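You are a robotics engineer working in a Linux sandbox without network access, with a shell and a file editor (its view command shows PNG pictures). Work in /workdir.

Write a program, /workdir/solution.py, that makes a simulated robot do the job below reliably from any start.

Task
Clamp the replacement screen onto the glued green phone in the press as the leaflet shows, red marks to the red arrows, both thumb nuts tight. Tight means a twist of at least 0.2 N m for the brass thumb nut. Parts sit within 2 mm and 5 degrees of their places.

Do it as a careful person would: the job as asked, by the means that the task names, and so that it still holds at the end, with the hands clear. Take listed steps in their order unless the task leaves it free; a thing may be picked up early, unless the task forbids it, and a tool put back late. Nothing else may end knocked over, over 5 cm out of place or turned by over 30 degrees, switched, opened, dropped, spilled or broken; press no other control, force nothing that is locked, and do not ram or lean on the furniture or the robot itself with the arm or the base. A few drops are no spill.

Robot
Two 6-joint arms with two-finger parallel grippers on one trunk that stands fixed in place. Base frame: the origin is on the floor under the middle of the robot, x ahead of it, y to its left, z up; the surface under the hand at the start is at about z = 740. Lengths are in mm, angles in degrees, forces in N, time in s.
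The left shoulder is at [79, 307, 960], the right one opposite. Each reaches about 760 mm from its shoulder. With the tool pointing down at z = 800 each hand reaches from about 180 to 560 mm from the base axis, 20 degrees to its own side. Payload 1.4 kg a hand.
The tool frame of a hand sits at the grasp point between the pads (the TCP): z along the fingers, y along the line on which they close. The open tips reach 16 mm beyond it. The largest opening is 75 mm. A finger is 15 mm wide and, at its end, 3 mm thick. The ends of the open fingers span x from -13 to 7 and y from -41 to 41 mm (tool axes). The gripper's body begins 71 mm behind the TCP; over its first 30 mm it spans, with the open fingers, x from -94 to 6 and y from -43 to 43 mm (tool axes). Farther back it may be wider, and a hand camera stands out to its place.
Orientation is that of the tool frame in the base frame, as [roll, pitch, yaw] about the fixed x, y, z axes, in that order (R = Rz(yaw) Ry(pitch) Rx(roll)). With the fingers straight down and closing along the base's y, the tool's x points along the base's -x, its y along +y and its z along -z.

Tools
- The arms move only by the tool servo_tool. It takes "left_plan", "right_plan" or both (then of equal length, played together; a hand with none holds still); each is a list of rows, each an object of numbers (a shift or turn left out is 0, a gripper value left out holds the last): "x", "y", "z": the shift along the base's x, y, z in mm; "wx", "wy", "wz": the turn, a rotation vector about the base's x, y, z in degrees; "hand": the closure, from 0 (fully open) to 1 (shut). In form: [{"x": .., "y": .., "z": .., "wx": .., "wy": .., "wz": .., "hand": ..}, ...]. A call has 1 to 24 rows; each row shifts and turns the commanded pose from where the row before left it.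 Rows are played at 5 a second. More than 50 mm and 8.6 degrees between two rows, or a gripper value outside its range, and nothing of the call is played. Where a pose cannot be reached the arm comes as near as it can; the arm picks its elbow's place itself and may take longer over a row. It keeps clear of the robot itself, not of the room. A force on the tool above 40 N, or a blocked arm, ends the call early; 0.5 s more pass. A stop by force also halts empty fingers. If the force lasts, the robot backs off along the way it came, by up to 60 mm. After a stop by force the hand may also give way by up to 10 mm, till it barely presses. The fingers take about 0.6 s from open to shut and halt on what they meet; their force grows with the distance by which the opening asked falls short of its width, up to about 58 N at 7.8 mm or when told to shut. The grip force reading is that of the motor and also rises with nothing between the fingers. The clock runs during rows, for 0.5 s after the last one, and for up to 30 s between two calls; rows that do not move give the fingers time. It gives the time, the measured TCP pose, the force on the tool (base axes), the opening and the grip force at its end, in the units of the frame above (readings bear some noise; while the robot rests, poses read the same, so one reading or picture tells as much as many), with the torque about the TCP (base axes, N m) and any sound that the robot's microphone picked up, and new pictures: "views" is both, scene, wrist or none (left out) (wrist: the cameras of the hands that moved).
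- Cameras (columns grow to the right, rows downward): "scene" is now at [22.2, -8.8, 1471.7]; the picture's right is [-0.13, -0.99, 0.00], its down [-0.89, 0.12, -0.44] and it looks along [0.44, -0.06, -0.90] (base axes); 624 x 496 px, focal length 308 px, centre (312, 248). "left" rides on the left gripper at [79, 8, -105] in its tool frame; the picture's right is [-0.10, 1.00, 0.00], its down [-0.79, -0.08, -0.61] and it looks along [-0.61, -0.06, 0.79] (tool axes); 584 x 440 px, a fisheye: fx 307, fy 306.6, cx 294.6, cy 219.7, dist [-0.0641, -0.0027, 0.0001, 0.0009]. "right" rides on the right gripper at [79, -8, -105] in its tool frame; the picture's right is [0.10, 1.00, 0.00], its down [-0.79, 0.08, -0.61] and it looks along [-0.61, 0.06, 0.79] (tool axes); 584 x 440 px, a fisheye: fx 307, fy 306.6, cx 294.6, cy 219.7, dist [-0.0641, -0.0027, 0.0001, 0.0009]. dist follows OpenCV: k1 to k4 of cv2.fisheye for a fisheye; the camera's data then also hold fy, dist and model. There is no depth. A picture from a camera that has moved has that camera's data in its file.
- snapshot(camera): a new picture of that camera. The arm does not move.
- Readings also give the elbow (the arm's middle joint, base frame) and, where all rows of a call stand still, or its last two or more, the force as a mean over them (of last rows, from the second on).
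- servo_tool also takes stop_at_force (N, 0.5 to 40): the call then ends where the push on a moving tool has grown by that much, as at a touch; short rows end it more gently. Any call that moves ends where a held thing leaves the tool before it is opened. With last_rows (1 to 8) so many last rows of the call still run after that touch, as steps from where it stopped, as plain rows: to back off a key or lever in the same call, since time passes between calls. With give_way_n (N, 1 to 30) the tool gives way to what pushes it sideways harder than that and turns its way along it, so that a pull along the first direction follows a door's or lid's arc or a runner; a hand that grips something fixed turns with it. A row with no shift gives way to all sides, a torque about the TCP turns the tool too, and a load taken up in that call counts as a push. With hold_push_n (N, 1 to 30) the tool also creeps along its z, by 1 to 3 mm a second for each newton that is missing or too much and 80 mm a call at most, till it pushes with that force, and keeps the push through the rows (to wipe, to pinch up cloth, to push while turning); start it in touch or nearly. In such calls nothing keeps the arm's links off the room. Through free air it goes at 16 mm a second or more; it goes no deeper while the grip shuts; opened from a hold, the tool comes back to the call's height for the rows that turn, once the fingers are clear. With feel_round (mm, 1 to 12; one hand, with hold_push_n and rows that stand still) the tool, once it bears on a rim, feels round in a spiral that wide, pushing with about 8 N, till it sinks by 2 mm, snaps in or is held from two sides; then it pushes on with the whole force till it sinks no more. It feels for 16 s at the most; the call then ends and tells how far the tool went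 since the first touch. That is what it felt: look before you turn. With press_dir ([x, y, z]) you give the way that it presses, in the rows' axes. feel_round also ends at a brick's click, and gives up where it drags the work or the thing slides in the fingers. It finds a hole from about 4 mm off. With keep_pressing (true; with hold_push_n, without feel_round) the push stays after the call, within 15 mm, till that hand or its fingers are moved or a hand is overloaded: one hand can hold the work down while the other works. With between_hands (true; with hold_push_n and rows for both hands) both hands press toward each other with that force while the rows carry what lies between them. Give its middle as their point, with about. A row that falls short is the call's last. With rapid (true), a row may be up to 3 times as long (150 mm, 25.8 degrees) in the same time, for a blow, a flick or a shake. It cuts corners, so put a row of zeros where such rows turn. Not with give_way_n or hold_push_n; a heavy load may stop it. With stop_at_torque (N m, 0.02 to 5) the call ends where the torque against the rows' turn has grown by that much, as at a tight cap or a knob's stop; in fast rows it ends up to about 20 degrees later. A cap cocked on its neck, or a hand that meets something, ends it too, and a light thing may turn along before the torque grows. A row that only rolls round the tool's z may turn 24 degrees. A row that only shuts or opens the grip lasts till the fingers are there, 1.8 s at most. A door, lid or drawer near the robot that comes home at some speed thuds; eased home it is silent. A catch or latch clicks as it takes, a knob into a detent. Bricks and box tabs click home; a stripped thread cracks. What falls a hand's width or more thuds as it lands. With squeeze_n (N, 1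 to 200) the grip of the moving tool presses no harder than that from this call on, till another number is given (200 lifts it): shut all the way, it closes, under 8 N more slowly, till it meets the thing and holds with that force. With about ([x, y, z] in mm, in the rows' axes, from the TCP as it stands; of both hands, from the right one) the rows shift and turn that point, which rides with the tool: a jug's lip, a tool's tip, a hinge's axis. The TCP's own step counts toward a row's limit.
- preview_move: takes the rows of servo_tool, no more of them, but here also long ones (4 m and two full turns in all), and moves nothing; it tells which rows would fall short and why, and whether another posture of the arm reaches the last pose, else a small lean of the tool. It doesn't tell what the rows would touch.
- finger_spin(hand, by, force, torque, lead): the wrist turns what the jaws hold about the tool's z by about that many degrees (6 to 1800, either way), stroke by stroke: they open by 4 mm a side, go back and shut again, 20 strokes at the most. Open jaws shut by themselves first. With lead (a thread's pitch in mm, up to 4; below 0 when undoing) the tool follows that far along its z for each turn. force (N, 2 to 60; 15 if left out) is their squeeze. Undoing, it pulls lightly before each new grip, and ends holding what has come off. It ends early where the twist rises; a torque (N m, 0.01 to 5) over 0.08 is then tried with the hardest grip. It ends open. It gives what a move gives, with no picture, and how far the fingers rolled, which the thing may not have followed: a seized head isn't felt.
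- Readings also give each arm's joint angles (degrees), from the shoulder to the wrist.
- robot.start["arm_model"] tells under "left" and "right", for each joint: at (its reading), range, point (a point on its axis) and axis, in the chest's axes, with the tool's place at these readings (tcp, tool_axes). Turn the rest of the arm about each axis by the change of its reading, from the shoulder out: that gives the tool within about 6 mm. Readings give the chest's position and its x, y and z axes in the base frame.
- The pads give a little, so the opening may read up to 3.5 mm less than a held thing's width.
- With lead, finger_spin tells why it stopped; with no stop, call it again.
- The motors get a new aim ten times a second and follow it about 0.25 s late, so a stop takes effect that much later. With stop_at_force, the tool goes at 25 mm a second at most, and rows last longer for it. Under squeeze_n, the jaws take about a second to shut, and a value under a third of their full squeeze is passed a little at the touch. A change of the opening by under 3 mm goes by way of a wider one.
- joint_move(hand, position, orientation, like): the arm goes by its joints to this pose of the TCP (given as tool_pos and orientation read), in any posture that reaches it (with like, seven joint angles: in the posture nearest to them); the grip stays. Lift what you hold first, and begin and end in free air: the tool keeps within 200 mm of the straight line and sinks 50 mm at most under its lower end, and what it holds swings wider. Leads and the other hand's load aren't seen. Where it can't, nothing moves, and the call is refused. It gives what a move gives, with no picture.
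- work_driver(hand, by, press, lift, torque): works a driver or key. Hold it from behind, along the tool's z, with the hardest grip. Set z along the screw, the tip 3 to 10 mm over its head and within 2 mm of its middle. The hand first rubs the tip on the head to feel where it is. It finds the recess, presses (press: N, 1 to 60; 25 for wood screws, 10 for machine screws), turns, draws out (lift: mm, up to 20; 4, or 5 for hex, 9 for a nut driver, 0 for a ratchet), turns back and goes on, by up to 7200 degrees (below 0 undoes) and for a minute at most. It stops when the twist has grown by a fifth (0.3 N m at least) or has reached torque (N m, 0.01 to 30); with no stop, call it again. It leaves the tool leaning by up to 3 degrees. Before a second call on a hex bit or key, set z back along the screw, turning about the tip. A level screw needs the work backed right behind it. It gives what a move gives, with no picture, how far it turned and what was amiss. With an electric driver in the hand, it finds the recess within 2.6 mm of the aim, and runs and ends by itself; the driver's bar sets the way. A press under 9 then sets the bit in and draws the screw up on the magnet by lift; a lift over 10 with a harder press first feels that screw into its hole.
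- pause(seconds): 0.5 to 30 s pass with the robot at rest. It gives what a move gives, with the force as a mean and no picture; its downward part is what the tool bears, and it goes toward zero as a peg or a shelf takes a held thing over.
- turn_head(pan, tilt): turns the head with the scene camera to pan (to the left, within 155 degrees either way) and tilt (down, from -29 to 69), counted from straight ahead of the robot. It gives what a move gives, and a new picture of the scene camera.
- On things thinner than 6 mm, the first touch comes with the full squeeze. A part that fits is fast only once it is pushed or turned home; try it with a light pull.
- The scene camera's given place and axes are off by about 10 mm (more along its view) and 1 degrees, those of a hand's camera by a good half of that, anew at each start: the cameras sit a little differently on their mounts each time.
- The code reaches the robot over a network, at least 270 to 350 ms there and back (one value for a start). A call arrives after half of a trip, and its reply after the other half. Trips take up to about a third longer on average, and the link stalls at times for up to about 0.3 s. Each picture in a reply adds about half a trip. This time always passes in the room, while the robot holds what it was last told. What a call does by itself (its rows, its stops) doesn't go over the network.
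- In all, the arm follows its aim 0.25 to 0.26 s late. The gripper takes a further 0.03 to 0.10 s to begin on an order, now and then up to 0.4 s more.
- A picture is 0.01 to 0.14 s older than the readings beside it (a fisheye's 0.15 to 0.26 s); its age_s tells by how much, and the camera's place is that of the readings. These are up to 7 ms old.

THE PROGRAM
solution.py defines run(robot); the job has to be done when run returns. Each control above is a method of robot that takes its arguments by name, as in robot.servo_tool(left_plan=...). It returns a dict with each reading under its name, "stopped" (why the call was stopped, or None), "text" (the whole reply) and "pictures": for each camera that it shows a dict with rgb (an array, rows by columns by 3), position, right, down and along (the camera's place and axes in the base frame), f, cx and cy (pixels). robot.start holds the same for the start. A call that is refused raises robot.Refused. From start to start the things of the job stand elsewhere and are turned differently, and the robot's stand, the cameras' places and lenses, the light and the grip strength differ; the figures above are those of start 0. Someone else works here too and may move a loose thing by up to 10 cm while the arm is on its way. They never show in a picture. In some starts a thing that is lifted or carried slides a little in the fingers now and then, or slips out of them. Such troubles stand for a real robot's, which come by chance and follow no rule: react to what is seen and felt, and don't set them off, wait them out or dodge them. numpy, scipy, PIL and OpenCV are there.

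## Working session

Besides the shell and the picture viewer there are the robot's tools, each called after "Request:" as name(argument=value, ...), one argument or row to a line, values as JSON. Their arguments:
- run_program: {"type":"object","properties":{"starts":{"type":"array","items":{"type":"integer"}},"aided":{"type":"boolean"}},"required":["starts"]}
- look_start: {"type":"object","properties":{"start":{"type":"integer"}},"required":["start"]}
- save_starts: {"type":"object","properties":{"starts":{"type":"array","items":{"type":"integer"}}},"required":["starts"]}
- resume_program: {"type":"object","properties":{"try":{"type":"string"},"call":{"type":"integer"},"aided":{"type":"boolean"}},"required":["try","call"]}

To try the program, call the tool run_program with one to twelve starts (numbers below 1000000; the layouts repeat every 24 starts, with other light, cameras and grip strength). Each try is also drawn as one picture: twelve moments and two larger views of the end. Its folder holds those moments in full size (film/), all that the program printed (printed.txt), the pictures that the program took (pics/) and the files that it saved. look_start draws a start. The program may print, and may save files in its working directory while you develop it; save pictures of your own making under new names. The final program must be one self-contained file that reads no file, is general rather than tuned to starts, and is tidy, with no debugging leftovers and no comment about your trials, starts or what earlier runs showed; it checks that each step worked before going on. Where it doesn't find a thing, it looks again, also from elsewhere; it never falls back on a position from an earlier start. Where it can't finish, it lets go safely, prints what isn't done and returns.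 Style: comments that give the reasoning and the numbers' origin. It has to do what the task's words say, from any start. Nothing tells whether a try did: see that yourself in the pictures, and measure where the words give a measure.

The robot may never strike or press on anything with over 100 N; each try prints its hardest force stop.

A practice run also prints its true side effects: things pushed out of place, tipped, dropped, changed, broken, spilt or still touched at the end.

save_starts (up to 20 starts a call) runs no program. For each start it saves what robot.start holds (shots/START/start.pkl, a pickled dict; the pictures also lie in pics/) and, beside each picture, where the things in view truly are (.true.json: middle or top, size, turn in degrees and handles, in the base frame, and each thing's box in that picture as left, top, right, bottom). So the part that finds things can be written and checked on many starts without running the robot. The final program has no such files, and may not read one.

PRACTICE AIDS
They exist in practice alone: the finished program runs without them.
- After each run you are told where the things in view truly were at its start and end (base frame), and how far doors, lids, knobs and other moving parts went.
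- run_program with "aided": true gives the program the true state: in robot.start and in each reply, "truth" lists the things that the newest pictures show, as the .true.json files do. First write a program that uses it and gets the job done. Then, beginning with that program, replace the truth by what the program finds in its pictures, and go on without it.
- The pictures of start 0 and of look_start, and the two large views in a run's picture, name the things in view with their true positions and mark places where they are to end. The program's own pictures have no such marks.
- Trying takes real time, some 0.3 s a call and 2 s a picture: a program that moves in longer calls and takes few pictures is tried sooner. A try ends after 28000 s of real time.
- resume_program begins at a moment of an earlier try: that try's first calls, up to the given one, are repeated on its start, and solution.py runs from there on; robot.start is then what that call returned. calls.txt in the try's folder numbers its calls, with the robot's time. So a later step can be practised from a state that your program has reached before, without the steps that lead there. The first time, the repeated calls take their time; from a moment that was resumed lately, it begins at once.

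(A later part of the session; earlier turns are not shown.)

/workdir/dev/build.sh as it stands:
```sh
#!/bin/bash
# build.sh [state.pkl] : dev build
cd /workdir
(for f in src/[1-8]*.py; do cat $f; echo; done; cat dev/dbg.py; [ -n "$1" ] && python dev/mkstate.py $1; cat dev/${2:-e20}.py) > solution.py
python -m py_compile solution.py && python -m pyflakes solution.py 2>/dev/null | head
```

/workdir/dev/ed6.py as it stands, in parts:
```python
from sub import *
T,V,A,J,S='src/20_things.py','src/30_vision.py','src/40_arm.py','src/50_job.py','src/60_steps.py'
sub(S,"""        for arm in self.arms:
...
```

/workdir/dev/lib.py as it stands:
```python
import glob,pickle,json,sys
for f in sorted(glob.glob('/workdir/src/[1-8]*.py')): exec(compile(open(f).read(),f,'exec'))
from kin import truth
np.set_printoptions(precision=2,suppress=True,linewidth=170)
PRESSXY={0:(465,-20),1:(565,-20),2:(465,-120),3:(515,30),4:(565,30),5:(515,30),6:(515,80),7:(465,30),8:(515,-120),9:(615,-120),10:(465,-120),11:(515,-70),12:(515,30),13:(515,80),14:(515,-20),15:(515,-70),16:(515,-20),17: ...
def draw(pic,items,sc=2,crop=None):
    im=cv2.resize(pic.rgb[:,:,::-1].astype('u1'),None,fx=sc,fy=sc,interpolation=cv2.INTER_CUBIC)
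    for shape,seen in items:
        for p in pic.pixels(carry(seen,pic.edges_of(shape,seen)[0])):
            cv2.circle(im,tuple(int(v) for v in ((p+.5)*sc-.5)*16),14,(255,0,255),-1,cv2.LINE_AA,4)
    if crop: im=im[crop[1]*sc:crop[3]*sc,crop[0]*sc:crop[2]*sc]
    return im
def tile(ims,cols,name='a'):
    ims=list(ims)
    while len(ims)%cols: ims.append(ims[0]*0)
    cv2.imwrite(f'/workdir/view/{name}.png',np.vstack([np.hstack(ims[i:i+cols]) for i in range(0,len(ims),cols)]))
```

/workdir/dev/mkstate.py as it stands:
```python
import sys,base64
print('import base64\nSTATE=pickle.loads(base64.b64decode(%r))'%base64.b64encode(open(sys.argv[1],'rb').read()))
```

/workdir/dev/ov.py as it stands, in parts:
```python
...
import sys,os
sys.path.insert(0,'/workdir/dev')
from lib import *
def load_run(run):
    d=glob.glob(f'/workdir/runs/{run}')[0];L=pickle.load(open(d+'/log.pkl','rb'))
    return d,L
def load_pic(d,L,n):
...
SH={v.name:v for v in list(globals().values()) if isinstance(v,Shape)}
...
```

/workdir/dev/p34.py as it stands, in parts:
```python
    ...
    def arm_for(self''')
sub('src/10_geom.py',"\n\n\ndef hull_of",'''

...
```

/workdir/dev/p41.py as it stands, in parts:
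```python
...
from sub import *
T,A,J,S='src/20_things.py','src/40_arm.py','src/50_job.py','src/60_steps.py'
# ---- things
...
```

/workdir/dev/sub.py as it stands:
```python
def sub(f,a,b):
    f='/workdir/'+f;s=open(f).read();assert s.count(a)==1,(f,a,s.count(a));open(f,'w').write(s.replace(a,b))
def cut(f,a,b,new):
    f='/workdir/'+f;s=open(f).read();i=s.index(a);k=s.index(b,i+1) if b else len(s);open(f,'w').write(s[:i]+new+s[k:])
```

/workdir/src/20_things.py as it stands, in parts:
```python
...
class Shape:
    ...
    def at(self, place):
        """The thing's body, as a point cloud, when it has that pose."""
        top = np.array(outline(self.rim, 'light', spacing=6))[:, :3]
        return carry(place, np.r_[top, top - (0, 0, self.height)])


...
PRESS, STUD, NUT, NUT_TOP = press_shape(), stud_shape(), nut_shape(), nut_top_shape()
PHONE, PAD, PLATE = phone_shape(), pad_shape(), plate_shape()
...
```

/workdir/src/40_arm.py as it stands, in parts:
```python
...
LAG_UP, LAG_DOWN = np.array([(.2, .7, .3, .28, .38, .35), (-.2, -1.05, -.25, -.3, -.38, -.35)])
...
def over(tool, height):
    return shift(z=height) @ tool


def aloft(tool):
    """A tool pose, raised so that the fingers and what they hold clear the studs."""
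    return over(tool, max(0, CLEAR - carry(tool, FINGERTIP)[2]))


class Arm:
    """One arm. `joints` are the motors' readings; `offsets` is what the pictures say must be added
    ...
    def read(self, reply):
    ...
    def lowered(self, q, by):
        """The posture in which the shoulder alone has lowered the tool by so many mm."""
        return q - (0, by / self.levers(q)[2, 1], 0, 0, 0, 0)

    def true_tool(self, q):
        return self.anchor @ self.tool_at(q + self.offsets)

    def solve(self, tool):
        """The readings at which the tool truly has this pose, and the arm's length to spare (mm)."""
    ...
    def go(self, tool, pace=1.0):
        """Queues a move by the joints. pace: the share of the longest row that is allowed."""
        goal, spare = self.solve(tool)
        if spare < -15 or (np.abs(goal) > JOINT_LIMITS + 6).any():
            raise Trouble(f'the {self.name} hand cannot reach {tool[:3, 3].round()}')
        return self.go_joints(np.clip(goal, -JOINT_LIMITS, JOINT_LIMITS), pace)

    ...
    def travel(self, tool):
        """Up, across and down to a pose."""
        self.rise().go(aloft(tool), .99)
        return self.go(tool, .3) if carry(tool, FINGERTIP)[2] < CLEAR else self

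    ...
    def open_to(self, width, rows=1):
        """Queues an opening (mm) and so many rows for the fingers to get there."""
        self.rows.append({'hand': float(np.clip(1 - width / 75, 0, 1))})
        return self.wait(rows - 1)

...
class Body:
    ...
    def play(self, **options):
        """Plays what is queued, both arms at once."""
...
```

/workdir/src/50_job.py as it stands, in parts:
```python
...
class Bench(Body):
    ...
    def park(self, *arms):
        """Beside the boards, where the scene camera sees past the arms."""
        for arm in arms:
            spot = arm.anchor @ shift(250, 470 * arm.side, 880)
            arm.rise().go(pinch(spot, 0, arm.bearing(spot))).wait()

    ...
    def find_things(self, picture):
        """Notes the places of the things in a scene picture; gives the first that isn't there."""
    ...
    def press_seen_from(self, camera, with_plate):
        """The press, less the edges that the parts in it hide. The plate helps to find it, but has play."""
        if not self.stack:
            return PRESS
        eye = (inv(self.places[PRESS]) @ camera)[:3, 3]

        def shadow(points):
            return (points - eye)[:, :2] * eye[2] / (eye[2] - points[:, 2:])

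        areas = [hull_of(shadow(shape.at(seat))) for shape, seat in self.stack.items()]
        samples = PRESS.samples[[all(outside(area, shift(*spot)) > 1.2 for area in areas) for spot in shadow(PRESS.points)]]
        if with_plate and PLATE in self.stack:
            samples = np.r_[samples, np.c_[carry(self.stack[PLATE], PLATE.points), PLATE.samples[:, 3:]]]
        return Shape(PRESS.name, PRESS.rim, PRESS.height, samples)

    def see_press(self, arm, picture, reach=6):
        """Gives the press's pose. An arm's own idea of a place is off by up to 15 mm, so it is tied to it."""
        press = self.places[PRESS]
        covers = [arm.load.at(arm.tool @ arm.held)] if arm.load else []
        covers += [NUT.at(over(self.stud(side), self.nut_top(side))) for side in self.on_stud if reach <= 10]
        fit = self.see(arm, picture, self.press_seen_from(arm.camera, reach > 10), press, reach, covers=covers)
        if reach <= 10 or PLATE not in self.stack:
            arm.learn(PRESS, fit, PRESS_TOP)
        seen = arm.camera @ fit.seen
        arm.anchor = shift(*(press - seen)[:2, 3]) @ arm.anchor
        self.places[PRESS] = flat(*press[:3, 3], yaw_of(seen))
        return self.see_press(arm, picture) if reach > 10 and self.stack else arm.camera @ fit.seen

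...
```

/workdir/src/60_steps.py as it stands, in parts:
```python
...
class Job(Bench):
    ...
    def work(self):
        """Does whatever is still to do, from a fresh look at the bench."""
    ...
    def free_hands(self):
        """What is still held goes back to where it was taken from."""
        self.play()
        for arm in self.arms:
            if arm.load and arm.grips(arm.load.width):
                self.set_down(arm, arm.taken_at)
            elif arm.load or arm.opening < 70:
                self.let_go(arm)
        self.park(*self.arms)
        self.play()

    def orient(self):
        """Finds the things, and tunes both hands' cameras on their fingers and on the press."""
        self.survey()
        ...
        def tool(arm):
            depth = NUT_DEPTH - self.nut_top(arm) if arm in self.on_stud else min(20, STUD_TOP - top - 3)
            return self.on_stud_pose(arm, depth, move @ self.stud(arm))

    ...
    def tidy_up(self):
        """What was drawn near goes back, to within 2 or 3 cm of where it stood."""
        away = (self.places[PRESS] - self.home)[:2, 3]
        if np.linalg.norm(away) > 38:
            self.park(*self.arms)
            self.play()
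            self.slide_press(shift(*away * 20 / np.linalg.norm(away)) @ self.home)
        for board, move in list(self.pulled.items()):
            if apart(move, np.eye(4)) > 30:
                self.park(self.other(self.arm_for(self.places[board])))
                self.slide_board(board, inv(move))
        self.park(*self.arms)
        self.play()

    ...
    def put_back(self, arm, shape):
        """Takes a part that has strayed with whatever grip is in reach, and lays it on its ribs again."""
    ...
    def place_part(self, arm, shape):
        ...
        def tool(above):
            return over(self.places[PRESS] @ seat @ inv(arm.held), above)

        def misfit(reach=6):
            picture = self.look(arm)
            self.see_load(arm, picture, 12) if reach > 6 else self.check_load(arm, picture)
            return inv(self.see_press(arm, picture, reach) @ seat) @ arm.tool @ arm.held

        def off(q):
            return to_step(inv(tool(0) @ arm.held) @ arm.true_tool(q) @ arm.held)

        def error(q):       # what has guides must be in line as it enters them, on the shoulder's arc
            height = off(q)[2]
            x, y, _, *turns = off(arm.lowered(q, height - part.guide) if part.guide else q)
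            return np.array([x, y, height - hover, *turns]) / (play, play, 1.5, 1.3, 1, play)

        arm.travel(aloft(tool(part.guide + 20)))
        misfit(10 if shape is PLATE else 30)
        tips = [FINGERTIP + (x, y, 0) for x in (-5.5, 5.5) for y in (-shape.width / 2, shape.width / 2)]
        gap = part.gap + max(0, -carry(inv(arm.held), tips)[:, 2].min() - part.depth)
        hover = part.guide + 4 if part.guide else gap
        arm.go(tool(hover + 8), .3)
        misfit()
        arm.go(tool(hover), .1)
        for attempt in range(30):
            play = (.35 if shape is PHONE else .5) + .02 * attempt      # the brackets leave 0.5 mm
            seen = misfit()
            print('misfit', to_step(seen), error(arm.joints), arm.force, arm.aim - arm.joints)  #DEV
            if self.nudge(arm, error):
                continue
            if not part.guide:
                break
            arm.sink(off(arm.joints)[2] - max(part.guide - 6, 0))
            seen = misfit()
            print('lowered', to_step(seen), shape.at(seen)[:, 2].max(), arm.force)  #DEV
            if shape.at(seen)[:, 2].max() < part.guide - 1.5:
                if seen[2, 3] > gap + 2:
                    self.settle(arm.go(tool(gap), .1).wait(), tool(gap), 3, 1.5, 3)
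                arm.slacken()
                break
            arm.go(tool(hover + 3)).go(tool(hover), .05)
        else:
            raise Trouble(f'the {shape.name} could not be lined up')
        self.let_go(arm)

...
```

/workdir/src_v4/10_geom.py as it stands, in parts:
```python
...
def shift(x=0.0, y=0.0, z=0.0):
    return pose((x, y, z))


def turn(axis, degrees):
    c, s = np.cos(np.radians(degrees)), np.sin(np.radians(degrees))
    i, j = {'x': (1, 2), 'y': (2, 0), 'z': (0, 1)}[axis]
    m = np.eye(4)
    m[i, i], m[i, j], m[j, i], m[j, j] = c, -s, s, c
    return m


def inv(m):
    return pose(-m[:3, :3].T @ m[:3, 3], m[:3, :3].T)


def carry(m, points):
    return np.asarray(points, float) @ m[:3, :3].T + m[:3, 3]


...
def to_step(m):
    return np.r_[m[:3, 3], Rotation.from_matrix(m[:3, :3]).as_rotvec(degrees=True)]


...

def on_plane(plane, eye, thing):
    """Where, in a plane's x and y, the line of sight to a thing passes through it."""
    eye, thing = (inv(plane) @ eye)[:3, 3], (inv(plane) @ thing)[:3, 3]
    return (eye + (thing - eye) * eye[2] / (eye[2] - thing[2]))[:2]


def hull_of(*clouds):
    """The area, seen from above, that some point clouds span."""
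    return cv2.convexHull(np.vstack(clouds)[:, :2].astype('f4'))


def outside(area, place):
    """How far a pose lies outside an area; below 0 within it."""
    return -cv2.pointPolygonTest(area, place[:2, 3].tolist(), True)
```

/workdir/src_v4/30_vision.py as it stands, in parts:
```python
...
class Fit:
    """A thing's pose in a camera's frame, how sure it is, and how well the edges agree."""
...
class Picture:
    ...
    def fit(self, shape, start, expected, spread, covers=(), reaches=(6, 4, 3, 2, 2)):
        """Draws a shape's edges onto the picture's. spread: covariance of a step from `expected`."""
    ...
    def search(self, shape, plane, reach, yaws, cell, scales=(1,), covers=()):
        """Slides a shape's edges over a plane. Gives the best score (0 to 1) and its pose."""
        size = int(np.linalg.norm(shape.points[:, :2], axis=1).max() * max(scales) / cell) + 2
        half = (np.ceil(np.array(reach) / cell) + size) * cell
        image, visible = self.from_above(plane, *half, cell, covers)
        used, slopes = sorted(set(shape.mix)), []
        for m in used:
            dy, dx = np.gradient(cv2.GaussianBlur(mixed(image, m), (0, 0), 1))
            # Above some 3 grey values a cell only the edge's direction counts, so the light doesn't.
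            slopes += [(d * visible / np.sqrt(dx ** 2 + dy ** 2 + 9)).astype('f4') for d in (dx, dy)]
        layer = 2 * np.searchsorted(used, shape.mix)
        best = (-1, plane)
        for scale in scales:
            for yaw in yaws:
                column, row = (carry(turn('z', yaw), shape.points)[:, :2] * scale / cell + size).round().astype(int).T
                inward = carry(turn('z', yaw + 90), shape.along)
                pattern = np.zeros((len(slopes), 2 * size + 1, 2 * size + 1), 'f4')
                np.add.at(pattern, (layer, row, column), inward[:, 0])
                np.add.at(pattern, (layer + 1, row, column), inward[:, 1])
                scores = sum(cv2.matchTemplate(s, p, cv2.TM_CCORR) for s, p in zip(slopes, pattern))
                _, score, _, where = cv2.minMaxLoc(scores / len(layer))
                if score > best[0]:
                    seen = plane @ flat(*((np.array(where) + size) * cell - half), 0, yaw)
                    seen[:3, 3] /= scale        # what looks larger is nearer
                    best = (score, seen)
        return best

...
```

```bash
cd /workdir && python - <<'E'
import sys;sys.path.insert(0,'/workdir/dev')
from sub import *
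S='src/60_steps.py'
sub(S,'''        if np.linalg.norm(away) > 38:
            self.park(*self.arms)
            self.play()
''','''        if np.linalg.norm(away) > 38:
''')
sub(S,'''        for arm in self.arms:
            arm.open_to(45).travel(aloft(tool(arm)))
''','''        self.park(*self.arms)
        self.play()
        for arm in self.arms:
            arm.open_to(45).travel(aloft(tool(arm)))
''')
E
cat > dev/a31.py <<'E'
import sys,re;sys.path.insert(0,'dev')
from ov import *
S0=pickle.load(open('shots/0/start.pkl','rb'))
class R: start=S0
class J(Job):
    def note(s,arm,picture,shape,guess,fit,sc): print('    ',shape.name,'%.2f %d'%(fit.share,fit.hits),to_step(inv(guess)@arm.camera@fit.seen))
def load(d,n):
    c=max(int(re.findall(r's(\d+)\.pkl',f)[0]) for f in glob.glob(d+'/s*.pkl') if int(re.findall(r's(\d+)\.pkl',f)[0])<n)
    S=pickle.load(open(f'{d}/s{c}.pkl','rb'));j=J(R)
    for a,s in zip(j.arms,S['arms']): a.belief,a.doubt,a.mount,a.anchor=s
    for k in ('places','stack','pulled'): setattr(j,k,{SH[n]:v for n,v in S[k].items()})
    j.nuts,j.home=S['nuts'],S['home'];j.on_stud={getattr(j,n):S['on_stud'][n] for n in S['on_stud']}
    return j
if __name__=='__main__':
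  for run in sys.argv[1:]:
    d,L=load_run(run);lines=open(d+'/log.txt').read().split('\n');seen=set()
    for i,l in enumerate(lines):
        if l.startswith('== survey'):
            n=int(l.split()[4])+1
            if n<8: continue
            j=load(d,n);key=(len(j.stack),len(j.on_stud))
            if key in seen: continue
            seen.add(key)
            m=j.find_things(load_pic(d,L,n))
            print(run,n,key,m and m.name,to_step(j.places[PRESS])[[0,1,5]],[x[:3,3].round() for x in j.nuts],re.findall(r'(?:base|nut) [^;]*',lines[i+1]))
            for e in [e for e in L if e['n']>n][:2]:
                arm=getattr(j,e['arm']);arm.joints=e['joints'];arm.opening=e['opening'];arm.anchor=np.eye(4);arm.anchor=e['camera']@inv(arm.camera)
                try: j.see_press(arm,load_pic(d,L,e['n']),85)
                except Trouble as t: print('     FAIL')
E
python dev/a31.py 035_start{0,1,2,4,8,10,11,12}
```

```text
035_start0 158 (3, 0) None [463.97   1.57 -90.  ] [array([374., -44., 755.]), array([ 418., -371.,  761.])] ['nut 411,-393,753 101 t0', 'nut 365,-57,747 -20 t0']
     press 0.75 141 [-7.64 -6.56 -2.83  0.5   0.27 -1.77]
     press 0.75 146 [-0.1  -0.04 -0.27  0.17  0.14  0.05]
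     press 0.74 153 [-6.03  0.79  0.74  0.4   0.14  1.88]
     press 0.74 153 [ 0.04 -0.12  0.25  0.13 -0.12 -0.07]
035_start1 149 (3, 0) None [470.68 -12.93 -90.  ] [array([ 503., -317.,  761.]), array([ 392., -414.,  755.])] ['nut 494,-315,753 -132 t0', 'nut 382,-411,747 89 t0']
     press 0.90 175 [-6.18 -0.08 -3.45  0.12  0.66 -1.11]
     press 0.89 173 [ 0.01  0.02 -0.35  0.21  0.19 -0.01]
     press 0.87 183 [-5.04 -0.33 -1.28 -0.57  0.03  2.18]
     press 0.87 183 [ 0.    0.03 -0.14 -0.19  0.13  0.03]
035_start2 172 (4, 0) None [435.85 -65.47 -86.  ] [array([ 328., -429.,  761.]), array([ 608., -456.,  755.])] ['nut 307,-428,753 74 t0', 'nut 585,-456,747 -159 t0']
     press 0.69 204 [ -4.23 -14.52  -2.44  -0.59  -0.12  -2.03]
     press 0.69 103 [ 0.05 -0.32 -1.78 -0.35  0.19  0.15]
     press 0.64 191 [ -0.   -20.28  -2.59  -0.88   0.24   5.42]
     press 0.78 114 [ 0.68 -0.74 -1.37 -0.58 -0.1  -0.35]
035_start2 306 (4, 1) None [430.63 -60.86 -91.  ] [array([ 616., -450.,  755.])] ['nut 409,-146,789 126 t0', 'nut 595,-450,747 -157 t0']
     press 0.68 208 [ 2.28 -6.3  -2.78 -0.23 -0.11  2.61]
     press 0.73 110 [-0.23 -0.51 -1.8  -0.17  0.28  0.24]
     press 0.76 196 [  4.93 -18.51  -1.57  -0.66   0.11   5.29]
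     press 0.96 115 [ 0.13 -0.09 -1.25 -0.64 -0.08 -0.17]
035_start2 634 (4, 2) None [428.51 -55.13 -78.  ] [] ['nut 408,-146,783 77 t0', 'nut 400,10,783 -149 t0']
     press 0.62 192 [  2.62 -11.56  -2.36  -0.28   0.13 -10.26]
     press 0.73 103 [-0.12 -0.3  -1.58 -0.32  0.19  0.11]
     press 0.62 179 [  4.02 -14.95  -2.39  -0.86   0.23   5.46]
     press 0.80 104 [ 0.43 -0.78 -1.18 -0.53 -0.2  -0.38]
035_start4 52 (0, 0) None [460.94  19.94 -89.  ] [array([ 397., -286.,  761.]), array([ 384., -101.,  755.])] ['nut 387,-101,747 -45 t0', 'nut 397,-282,753 -61 t0']
     press 0.66 163 [ 1.67 -2.98 -0.72 -0.17  0.05 -0.28]
     press 0.64 169 [-1.73  1.73  0.41 -0.73  1.14  3.63]
035_start8 88 (1, 0) None [409.26 -38.47 -85.  ] [array([321., -95., 755.]), array([ 612., -381.,  755.])] ['nut 335,-89,747 -75 t0', 'nut 632,-384,747 -91 t0']
     press 0.85 155 [-4.9  -0.79 -0.41 -0.08  0.15 -3.18]
     press 0.85 155 [-0.03 -0.02 -0.02 -0.12  0.08  0.  ]
     press 0.80 173 [-5.88  1.6  -0.82 -0.18  0.09  0.8 ]
     press 0.80 168 [-0.01  0.   -0.24  0.06  0.09  0.  ]
035_start10 40 (0, 0) None [413.12 -56.05 -88.  ] [array([ 276., -344.,  755.]), array([ 770., -348.,  755.])] ['nut 266,-356,747 10 t0', 'nut 755,-369,747 40 t0', 'base 405,-72,765 -90 t0']
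     press 0.90 224 [-5.83 -0.98 -0.9  -0.26  0.5  -1.94]
     press 0.91 236 [-3.77 -0.8  -0.63 -0.04  0.27  0.36]
035_start10 94 (1, 0) None [409.  -53.5 -88. ] [array([ 271., -341.,  755.]), array([ 762., -344.,  755.])] ['nut 266,-356,747 10 t0', 'nut 755,-369,747 40 t0', 'base 405,-72,765 -90 t0']
     press 0.83 174 [ 1.46  4.61 -1.15  0.16  0.7  -1.71]
     press 0.83 173 [ 0.    0.01 -0.12  0.11  0.29 -0.  ]
     press 0.86 174 [ 3.53  5.22 -0.58  0.09 -0.08 -0.48]
     press 0.86 172 [ 0.03 -0.06 -0.1   0.05 -0.1  -0.03]
035_start10 223 (2, 0) None [408.5 -56.  -90. ] [array([ 273., -342.,  755.]), array([ 767., -345.,  755.])] ['nut 266,-356,747 10 t0', 'nut 755,-369,747 40 t0', 'base 405,-72,765 -90 t0']
     press 0.82 174 [-3.13 -2.52 -2.93 -0.3   0.87  0.15]
     press 0.82 172 [ 0.03  0.04 -0.3   0.07  0.3  -0.01]
     press 0.86 183 [ 0.46  0.28  1.17 -0.08  0.01  1.55]
     press 0.86 182 [-0.01  0.01  0.16 -0.02 -0.03  0.  ]
035_start10 282 (3, 0) None [412.5 -56.5 -87. ] [array([ 276., -343.,  755.]), array([ 771., -348.,  755.])] ['nut 266,-356,747 10 t0', 'nut 755,-369,747 40 t0', 'base 405,-72,765 -90 t0']
     press 0.96 176 [-1.72 -2.26  0.27  0.17  0.49 -2.39]
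     press 0.96 176 [-0.02 -0.01  0.09 -0.07  0.29  0.01]
     press 0.99 183 [-2.04 -6.22  0.56 -0.43  0.48  0.4 ]
     press 0.99 184 [-0.01  0.01 -0.03 -0.23  0.25  0.  ]
035_start10 429 (4, 0) None [421. -54. -89.] [array([ 272., -342.,  755.]), array([ 762., -344.,  755.])] ['nut 266,-357,747 10 t0', 'nut 755,-369,747 40 t0', 'base 405,-72,765 -90 t0']
     press 0.47 131 [ 16.32  13.39 -28.59  -8.92   0.43  -0.75]
     FAIL
     press 0.71 209 [-0.28 -8.74 -1.84 -0.36  0.7   0.07]
     press 0.78 110 [ 0.37 -0.18 -1.21 -0.55  0.59 -0.09]
035_start10 664 (4, 1) None [417.74 -47.72 -78.  ] [array([ 422., -139.,  770.])] []
     press 0.79 222 [  6.56 -11.4   -0.78   0.35   0.3  -11.7 ]
     press 0.90 116 [-0.13 -0.17 -0.32  0.09  0.57  0.03]
     press 0.72 199 [  7.84 -10.33  -0.75  -0.39   0.52   0.65]
     press 0.87 116 [ 0.12  0.02 -0.65 -0.46  0.46 -0.08]
035_start11 113 (0, 0) None [451.93 -34.84 -88.  ] [array([ 360., -109.,  755.]), array([ 717., -310.,  755.])] ['nut 359,-114,747 -97 t0', 'nut 711,-317,747 -79 t0']
     press 0.87 223 [-7.29 -1.21 -4.27 -0.11  0.56 -1.36]
     press 0.89 237 [-3.24  0.22 -0.64 -0.15  0.11  0.44]
035_start11 552 (4, 2) None [459.74 -26.02 -79.  ] [] ['nut 449,-120,783 -162 t0', 'nut 450,36,783 -91 t0']
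     press 0.21 64 [-26.47  12.78 -18.93  -4.76  15.71   8.4 ]
     FAIL
     press 0.30 85 [ 34.63  13.11 -24.79  -4.55  -0.65 -11.88]
     FAIL
035_start12 133 (3, 0) None [479.58   9.11 -89.  ] [array([ 410., -108.,  755.]), array([ 677., -131.,  755.])] ['nut 651,-134,747 48 t0', 'nut 391,-109,747 -13 t0']
     press 0.87 166 [-2.94 -5.1  -2.91  0.1   0.43 -2.17]
     press 0.86 166 [-0.03 -0.02 -0.14  0.07  0.12  0.  ]
     press 0.87 184 [-2.38 -2.37  0.47  0.01 -0.29  1.95]
     press 0.87 184 [ 0.    0.01  0.22 -0.09 -0.16 -0.  ]
```

```bash
cd /workdir && python - <<'E'
import sys;sys.path.insert(0,'/workdir/dev')
from sub import *
G,V,J='src/10_geom.py','src/30_vision.py','src/50_job.py'
cut(G,"def on_plane(","def hull_of",'''def shadow(points, eye):
    """Where the lines of sight to some points pass through the plane z = 0."""
    return eye[:2] + (points - eye)[..., :2] * eye[2] / (eye[2] - points[..., 2:])


def on_plane(plane, camera, thing):
    """Where a thing appears to be, in a plane's x and y."""
    return shadow((inv(plane) @ thing)[:3, 3], (inv(plane) @ camera)[:3, 3])


''')
sub(V,'''                column, row = (carry(turn('z', yaw), shape.points)[:, :2] * scale / cell + size).round().astype(int).T
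''','''                column, row = (spots[yaw] * scale / cell + size).round().astype(int).T
''')
sub(V,'''        size = int(np.linalg.norm(shape.points[:, :2], axis=1).max() * max(scales) / cell) + 2
''','''        spots = {yaw: shadow(carry(turn('z', yaw), shape.points), inv(plane)[:3, 3]) for yaw in yaws}
        size = int(np.abs(list(spots.values())).max() * max(scales) / cell) + 2
''')
cut(J,"\n        def shadow(points):","        if with_plate",'''        areas = [hull_of(shadow(shape.at(seat), eye)) for shape, seat in self.stack.items()]
        samples = PRESS.samples[[all(outside(area, shift(*spot)) > 1.2 for area in areas) for spot in shadow(PRESS.points, eye)]]
''')
sub(J,"arm.anchor = shift(*(press - seen)[:2, 3]) @ arm.anchor","arm.anchor = shift(*-on_plane(shift(*press[:3, 3]), arm.camera, seen)) @ arm.anchor")
E
python dev/a31.py 035_start{2,10,11} | grep -A4 "(4, "; python - <<'E'
import sys;sys.path.insert(0,'/workdir/dev')
from a31 import *
ims=[]
class K(J):
    def note(s,arm,picture,shape,guess,fit,sc): s.im=draw(picture,[(shape,fit.seen)],2,(100,20,500,300))
import a31;a31.J=K
for run,n in (('035_start2',172),('035_start10',429)):
    d,L=load_run(run);j=load(d,n);j.find_things(load_pic(d,L,n))
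    for e in [e for e in L if e['n']>n][:2]:
        arm=getattr(j,e['arm']);arm.joints=e['joints'];arm.opening=e['opening'];arm.anchor=np.eye(4);arm.anchor=e['camera']@inv(arm.camera)
        try: j.see_press(arm,load_pic(d,L,e['n']),85)
        except Trouble: pass
        ims.append(j.im)
tile(ims,2)
E
```

```text
035_start2 172 (4, 0) None [418.74 -67.46 -86.  ] [array([ 328., -429.,  761.]), array([ 608., -456.,  755.])] ['nut 307,-428,753 74 t0', 'nut 585,-456,747 -159 t0']
     press 0.69 209 [-4.96  2.79 -2.66 -0.57 -0.28 -2.1 ]
     press 0.69 103 [ 0.91  0.84 -1.77 -0.35  0.2   0.23]
     press 0.64 192 [-1.37 -3.06 -2.68 -0.93  0.25  5.41]
     press 0.78 114 [-0.48  0.4  -1.38 -0.58 -0.09 -0.34]
035_start2 306 (4, 1) None [418.63 -65.36 -87.  ] [array([ 616., -450.,  755.])] ['nut 409,-146,789 126 t0', 'nut 595,-450,747 -157 t0']
     press 0.68 208 [-2.    5.9  -3.03 -0.11 -0.16 -1.41]
     press 0.73 110 [ 1.05  0.67 -1.79 -0.17  0.28  0.26]
     press 0.75 196 [ 0.82 -6.36 -1.57 -0.65  0.1   5.28]
     press 0.96 114 [-0.48  0.48 -1.2  -0.66 -0.09 -0.17]
035_start2 634 (4, 2) None [418.01 -62.63 -87.  ] [] ['nut 408,-146,783 77 t0', 'nut 400,10,783 -149 t0']
     press 0.63 193 [-2.55 -0.13 -2.36 -0.28  0.1  -1.27]
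     press 0.73 102 [ 0.69  0.78 -1.61 -0.31  0.18  0.11]
     press 0.64 184 [-3.32 -4.06 -2.75 -0.64  0.36  5.53]
     press 0.78 104 [-0.77  0.25 -1.19 -0.53 -0.2  -0.43]
--
035_start10 429 (4, 0) None [405. -54. -89.] [array([ 272., -342.,  755.]), array([ 762., -344.,  755.])] ['nut 266,-357,747 10 t0', 'nut 755,-369,747 40 t0', 'base 405,-72,765 -90 t0']
     press 0.79 215 [ 2.79  6.94 -1.89  0.31  0.03 -0.88]
     press 0.80 107 [ 0.79  0.51 -1.13  0.19  0.38  0.1 ]
     press 0.71 211 [-0.08  7.23 -1.8  -0.36  0.63  0.79]
     press 0.78 111 [-0.21  0.65 -1.22 -0.55  0.6  -0.04]
035_start10 664 (4, 1) None [405. -54. -90.] [array([ 762., -344.,  755.])] []
     press 0.79 204 [ 2.54  2.96 -0.91  0.35  0.28  0.25]
     press 0.90 116 [ 0.27  0.18 -0.32  0.09  0.57  0.08]
     press 0.73 203 [ 1.59  2.43 -0.73 -0.39  0.46  0.63]
     press 0.86 114 [-0.14  0.31 -0.63 -0.47  0.45 -0.07]
--
035_start11 552 (4, 2) None [447.5 -36.5 -90. ] [] ['nut 449,-120,783 -162 t0', 'nut 450,36,783 -91 t0']
     press 0.22 55 [-14.06  33.87 -30.92   1.35   5.09  12.63]
     FAIL
     press 0.64 194 [-2.78  6.69 -2.48 -0.13  0.63 -0.01]
     press 0.71 103 [ 0.75  0.65 -1.5  -0.05  0.69  0.  ]
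```

View /workdir/view/a.png

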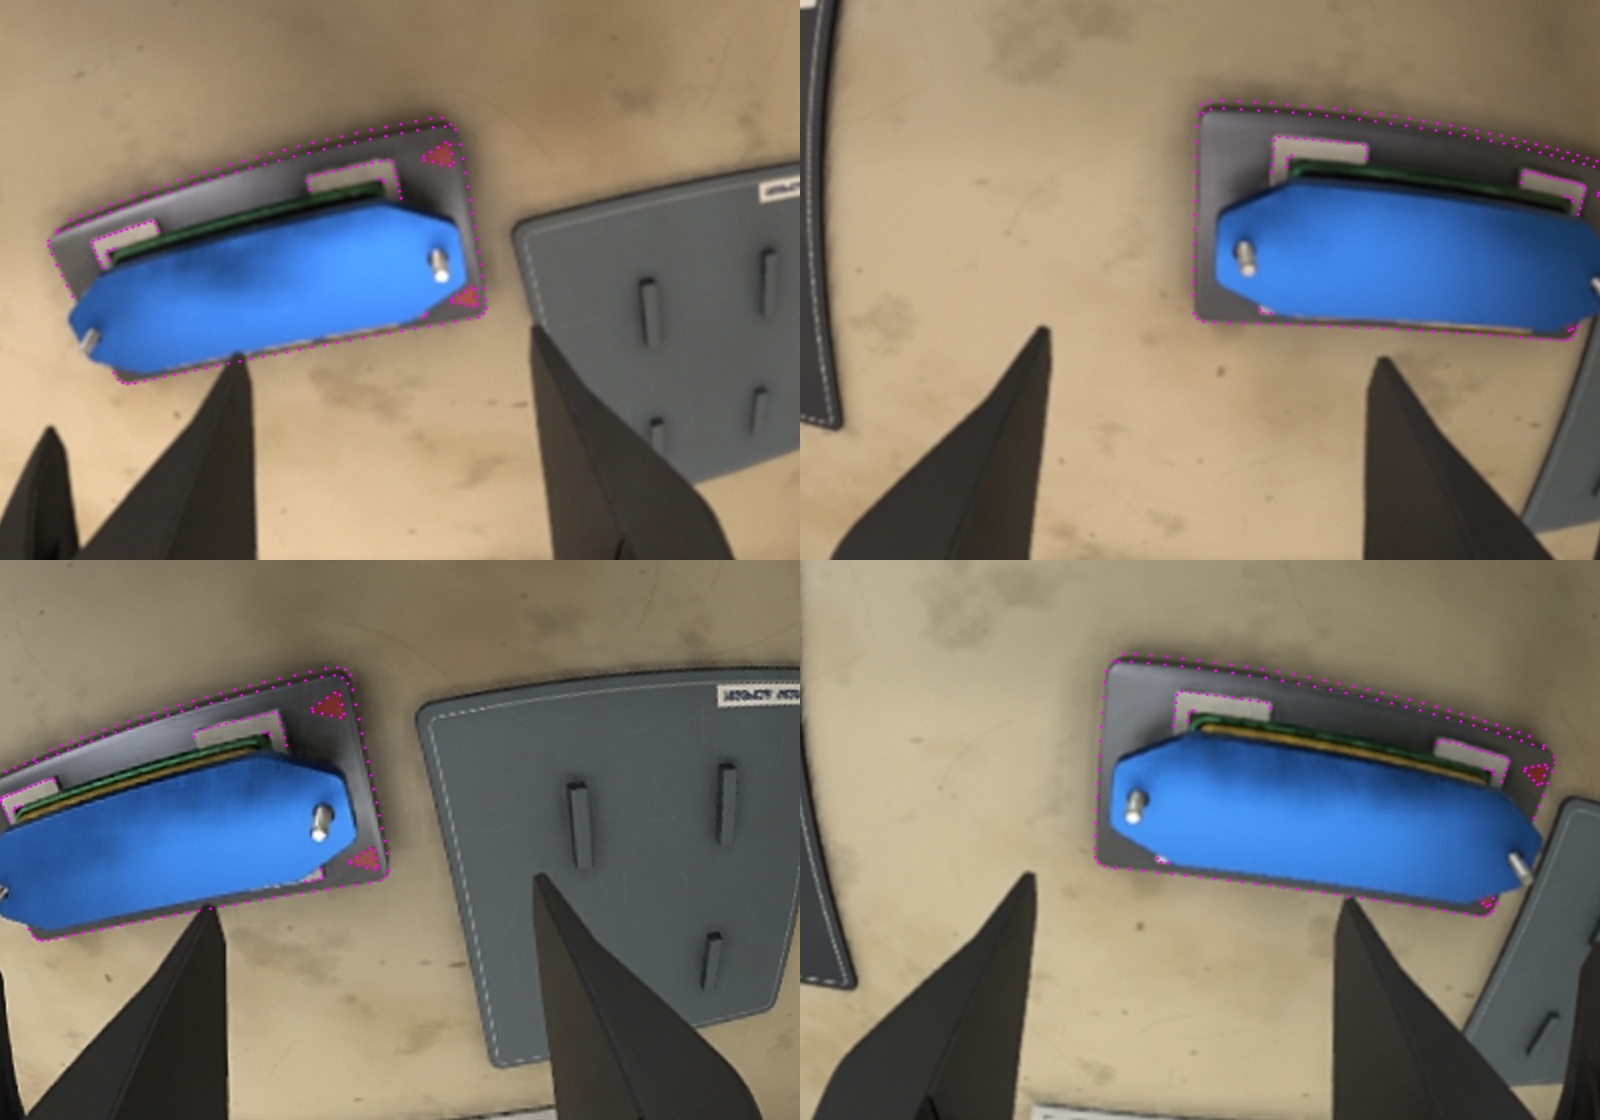

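```bash
cd /workdir && dev/build.sh && cat > dev/fake.py <<'E'
# smoke test of the code paths with a crude stand-in (no pictures): catches typos before a long run
import sys;sys.path.insert(0,'/workdir/dev')
from a31 import *
import lib,time
d,L=load_run('035_start0');j=load(d,8)
def play(**o):
    for a in j.arms:
        for r in a.rows:
            if 'hand' in r: a.opening=75*(1-r['hand'])
        if a.rows: a.joints=a.goal=np.clip(a.joints,a.aim-LAG_UP,a.aim-LAG_DOWN)+np.random.randn(6)*.03
        a.rows=[]
j.play=play;j.picture=lambda c:None;Arm.grips=lambda s,w:True
j.see=lambda arm,p,shape,guess,*a,**k:Fit(inv(arm.camera)@guess,np.eye(6)*10,100,100)
j.survey=lambda:None;j.retake_aim=lambda a:None
def bear(arm,**o): arm.joints=arm.goal=arm.aim=arm.solve(over(arm.tool,-9 if o else -5))[0]
j.bear_down=bear
t=time.time()
j.places[PHONE]=shift(60,-150)@j.places[PHONE]@turn('x',12);j.put_back(j.left,PHONE);print('put',time.time()-t)
j.setbacks=1
try: j.work()
except Trouble as e: print(e)
j.tidy_up();print(time.time()-t)
E
python dev/fake.py | grep -v "^spin\|turns\|^drag" | tail -32 | cut -c1-200
```

```text
put 0.19054341316223145
misfit [-0.15  0.26  7.96  0.02 -0.   -0.07] [-3.21 -2.86 -0.03 -0.27  0.29 -0.19] [ 0.2 -0.2  0.1] [-0.22  0.69  0.32 -0.3  -0.39  0.24]
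misfit [ 0.66  1.8   8.22  0.24 -0.16  0.14] [-1.01  1.23  0.15 -0.13  0.15  0.37] [ 0.2 -0.2  0.1] [-0.25  0.72 -0.25 -0.27 -0.36 -0.35]
misfit [ 1.6   0.9   7.88  0.07 -0.28  0.03] [ 1.66 -0.85 -0.08 -0.22 -0.    0.08] [ 0.2 -0.2  0.1] [-0.18  0.68 -0.23 -0.3   0.36 -0.36]
misfit [ 1.71  0.96  7.92  0.19 -0.18 -0.01] [ 1.82 -0.69 -0.05 -0.14  0.11 -0.01] [ 0.2 -0.2  0.1] [-0.11  0.68 -0.24 -0.26 -0.45 -0.35]
misfit [0.43 1.77 8.23 0.4  0.13 0.07] [-1.41  1.01  0.15  0.    0.44  0.17] [ 0.2 -0.2  0.1] [-0.15  0.71 -0.24 -0.31 -0.31 -0.34]
misfit [ 0.5   1.29  7.94  0.2  -0.02  0.11] [-1.04  0.08 -0.04 -0.13  0.27  0.24] [ 0.2 -0.2  0.1] [-0.2   0.7  -0.28 -0.33  0.38 -0.33]
misfit [ 0.93  1.15  7.56  0.13 -0.14 -0.12] [ 0.12  0.03 -0.29 -0.16  0.12 -0.24] [ 0.2 -0.2  0.1] [-0.2   0.66 -0.28 -0.3   0.37  0.32]
lowered [-0.81 -1.11  0.08 -0.57  0.37 -0.09] 0.7369904699343952 [ 0.2 -0.2  0.1]
RESULT phone [-0.  0. -0.  0.  0.  0.]
misfit [-0.22  0.05  6.78 -0.02 -0.01  0.04] [-0.44  0.09 -0.01 -0.01 -0.01  0.08] [ 0.2 -0.2  0.1] [-0.23  0.72  0.3  -0.3  -0.42 -0.33]
RESULT screen [-0.  0. -0.  0.  0.  0.]
misfit [ 0.12 -0.14  3.96 -0.06 -0.   -0.05] [ 0.23 -0.28 -0.28 -0.05 -0.   -0.09] [ 0.5  0.3 -0.6] [ 0.24  0.67  0.29 -0.31 -0.34 -0.39]
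RESULT pad [-0. -0. -0.  0.  0.  0.]
RESULT pad [-0.  0. -0.  0.  0.  0.]
misfit [ 0.31 -0.17 26.87 -0.08 -0.06 -0.  ] [ 2.09 -2.06 -0.42 -0.3  -0.32 -0.  ] [ 0.5  0.3 -0.6] [-0.18  0.63  0.33 -0.32 -0.37 -0.33]
misfit [-0.79  1.52 27.5   0.2   0.14 -0.01] [ 0.13  0.97  0.   -0.13 -0.17 -0.01] [ 0.5  0.3 -0.6] [-0.16  0.69 -0.23 -0.26 -0.39 -0.32]
lowered [ 1.82 -1.1  17.48 -0.77 -0.66 -0.14] 18.641348775890933 [ 0.5  0.3 -0.6]
RESULT plate [0. 0. 0. 0. 0. 0.]
rest -1.2351142672482638 [ 0.5  0.3 -0.6]
hop 8.999996453423023 [0.06 0.56] [ 0.5  0.3 -0.6]
rest -0.8023862163462354 [ 0.5  0.3 -0.6]
hop 8.99999982152633 [-0.14 -0.03] [ 0.5  0.3 -0.6]
the nuts do not stay tight
4.361827611923218
```

```bash
cd /workdir && python - <<'E'
import sys;sys.path.insert(0,'/workdir/dev')
from sub import *
S='src/60_steps.py'
sub(S,'''        arm.go(tool(hover + 8), .3)
        misfit()
        arm.go(tool(hover), .1)
''','''        arm.go(on_arc(hover + 8), .3)
        misfit()
        arm.go(on_arc(hover), .1)
''')
sub(S,"arm.go(tool(hover + 3)).go(tool(hover), .05)","arm.go(on_arc(hover + 3)).go(on_arc(hover), .05)")
sub(S,'''        def off(q):
''','''        def on_arc(above):      # from here the shoulder alone lowers the part to where it is to enter
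            return arm.true_tool(arm.lowered(arm.solve(tool(entry))[0], entry - above))

        def off(q):
''')
sub(S,'''        def error(q):       # what has guides must be in line as it enters them, on the shoulder's arc
''','''        def error(q):
''')
sub(S,"height - part.guide) if part.guide else q)","height - entry) if part.guide else q)")
sub(S,"hover = part.guide + 4 if part.guide else gap","entry, hover = (part.guide, part.guide + 4) if part.guide else (gap, gap)")
E
python dev/fake.py | grep -v "^spin\|turns\|^drag" | head -8 | cut -c1-200; dev/build.sh
```

```text
put 0.2277369499206543
misfit [ 1.04  0.96  7.71  0.31 -0.31 -0.02] [ 0.37 -0.63 -0.19 -0.03 -0.04 -0.05] [ 0.2 -0.2  0.1] [-0.2   0.7   0.27 -0.28  0.32  0.35]
lowered [-0.95 -1.55  0.04 -0.43  0.25  0.01] 0.5056509405347974 [ 0.2 -0.2  0.1]
RESULT phone [-0. -0.  0.  0.  0.  0.]
misfit [ 0.57 -0.49  6.6  -0.05 -0.04 -0.03] [ 1.14 -0.98 -0.13 -0.04 -0.04 -0.05] [ 0.2 -0.2  0.1] [-0.16  0.69  0.28  0.3   0.3  -0.28]
misfit [-0.14 -0.15  6.44  0.04  0.14  0.03] [-0.26 -0.29 -0.24  0.03  0.14  0.05] [ 0.2 -0.2  0.1] [-0.18  0.66  0.29  0.28 -0.42 -0.26]
RESULT screen [ 0.  0. -0.  0.  0.  0.]
misfit [ 0.25 -0.14  3.5  -0.05 -0.05 -0.01] [ 0.51 -0.29 -0.42 -0.04 -0.05 -0.03] [ 0.5  0.3 -0.6] [-0.19  0.63  0.29 -0.29 -0.39 -0.34]
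```

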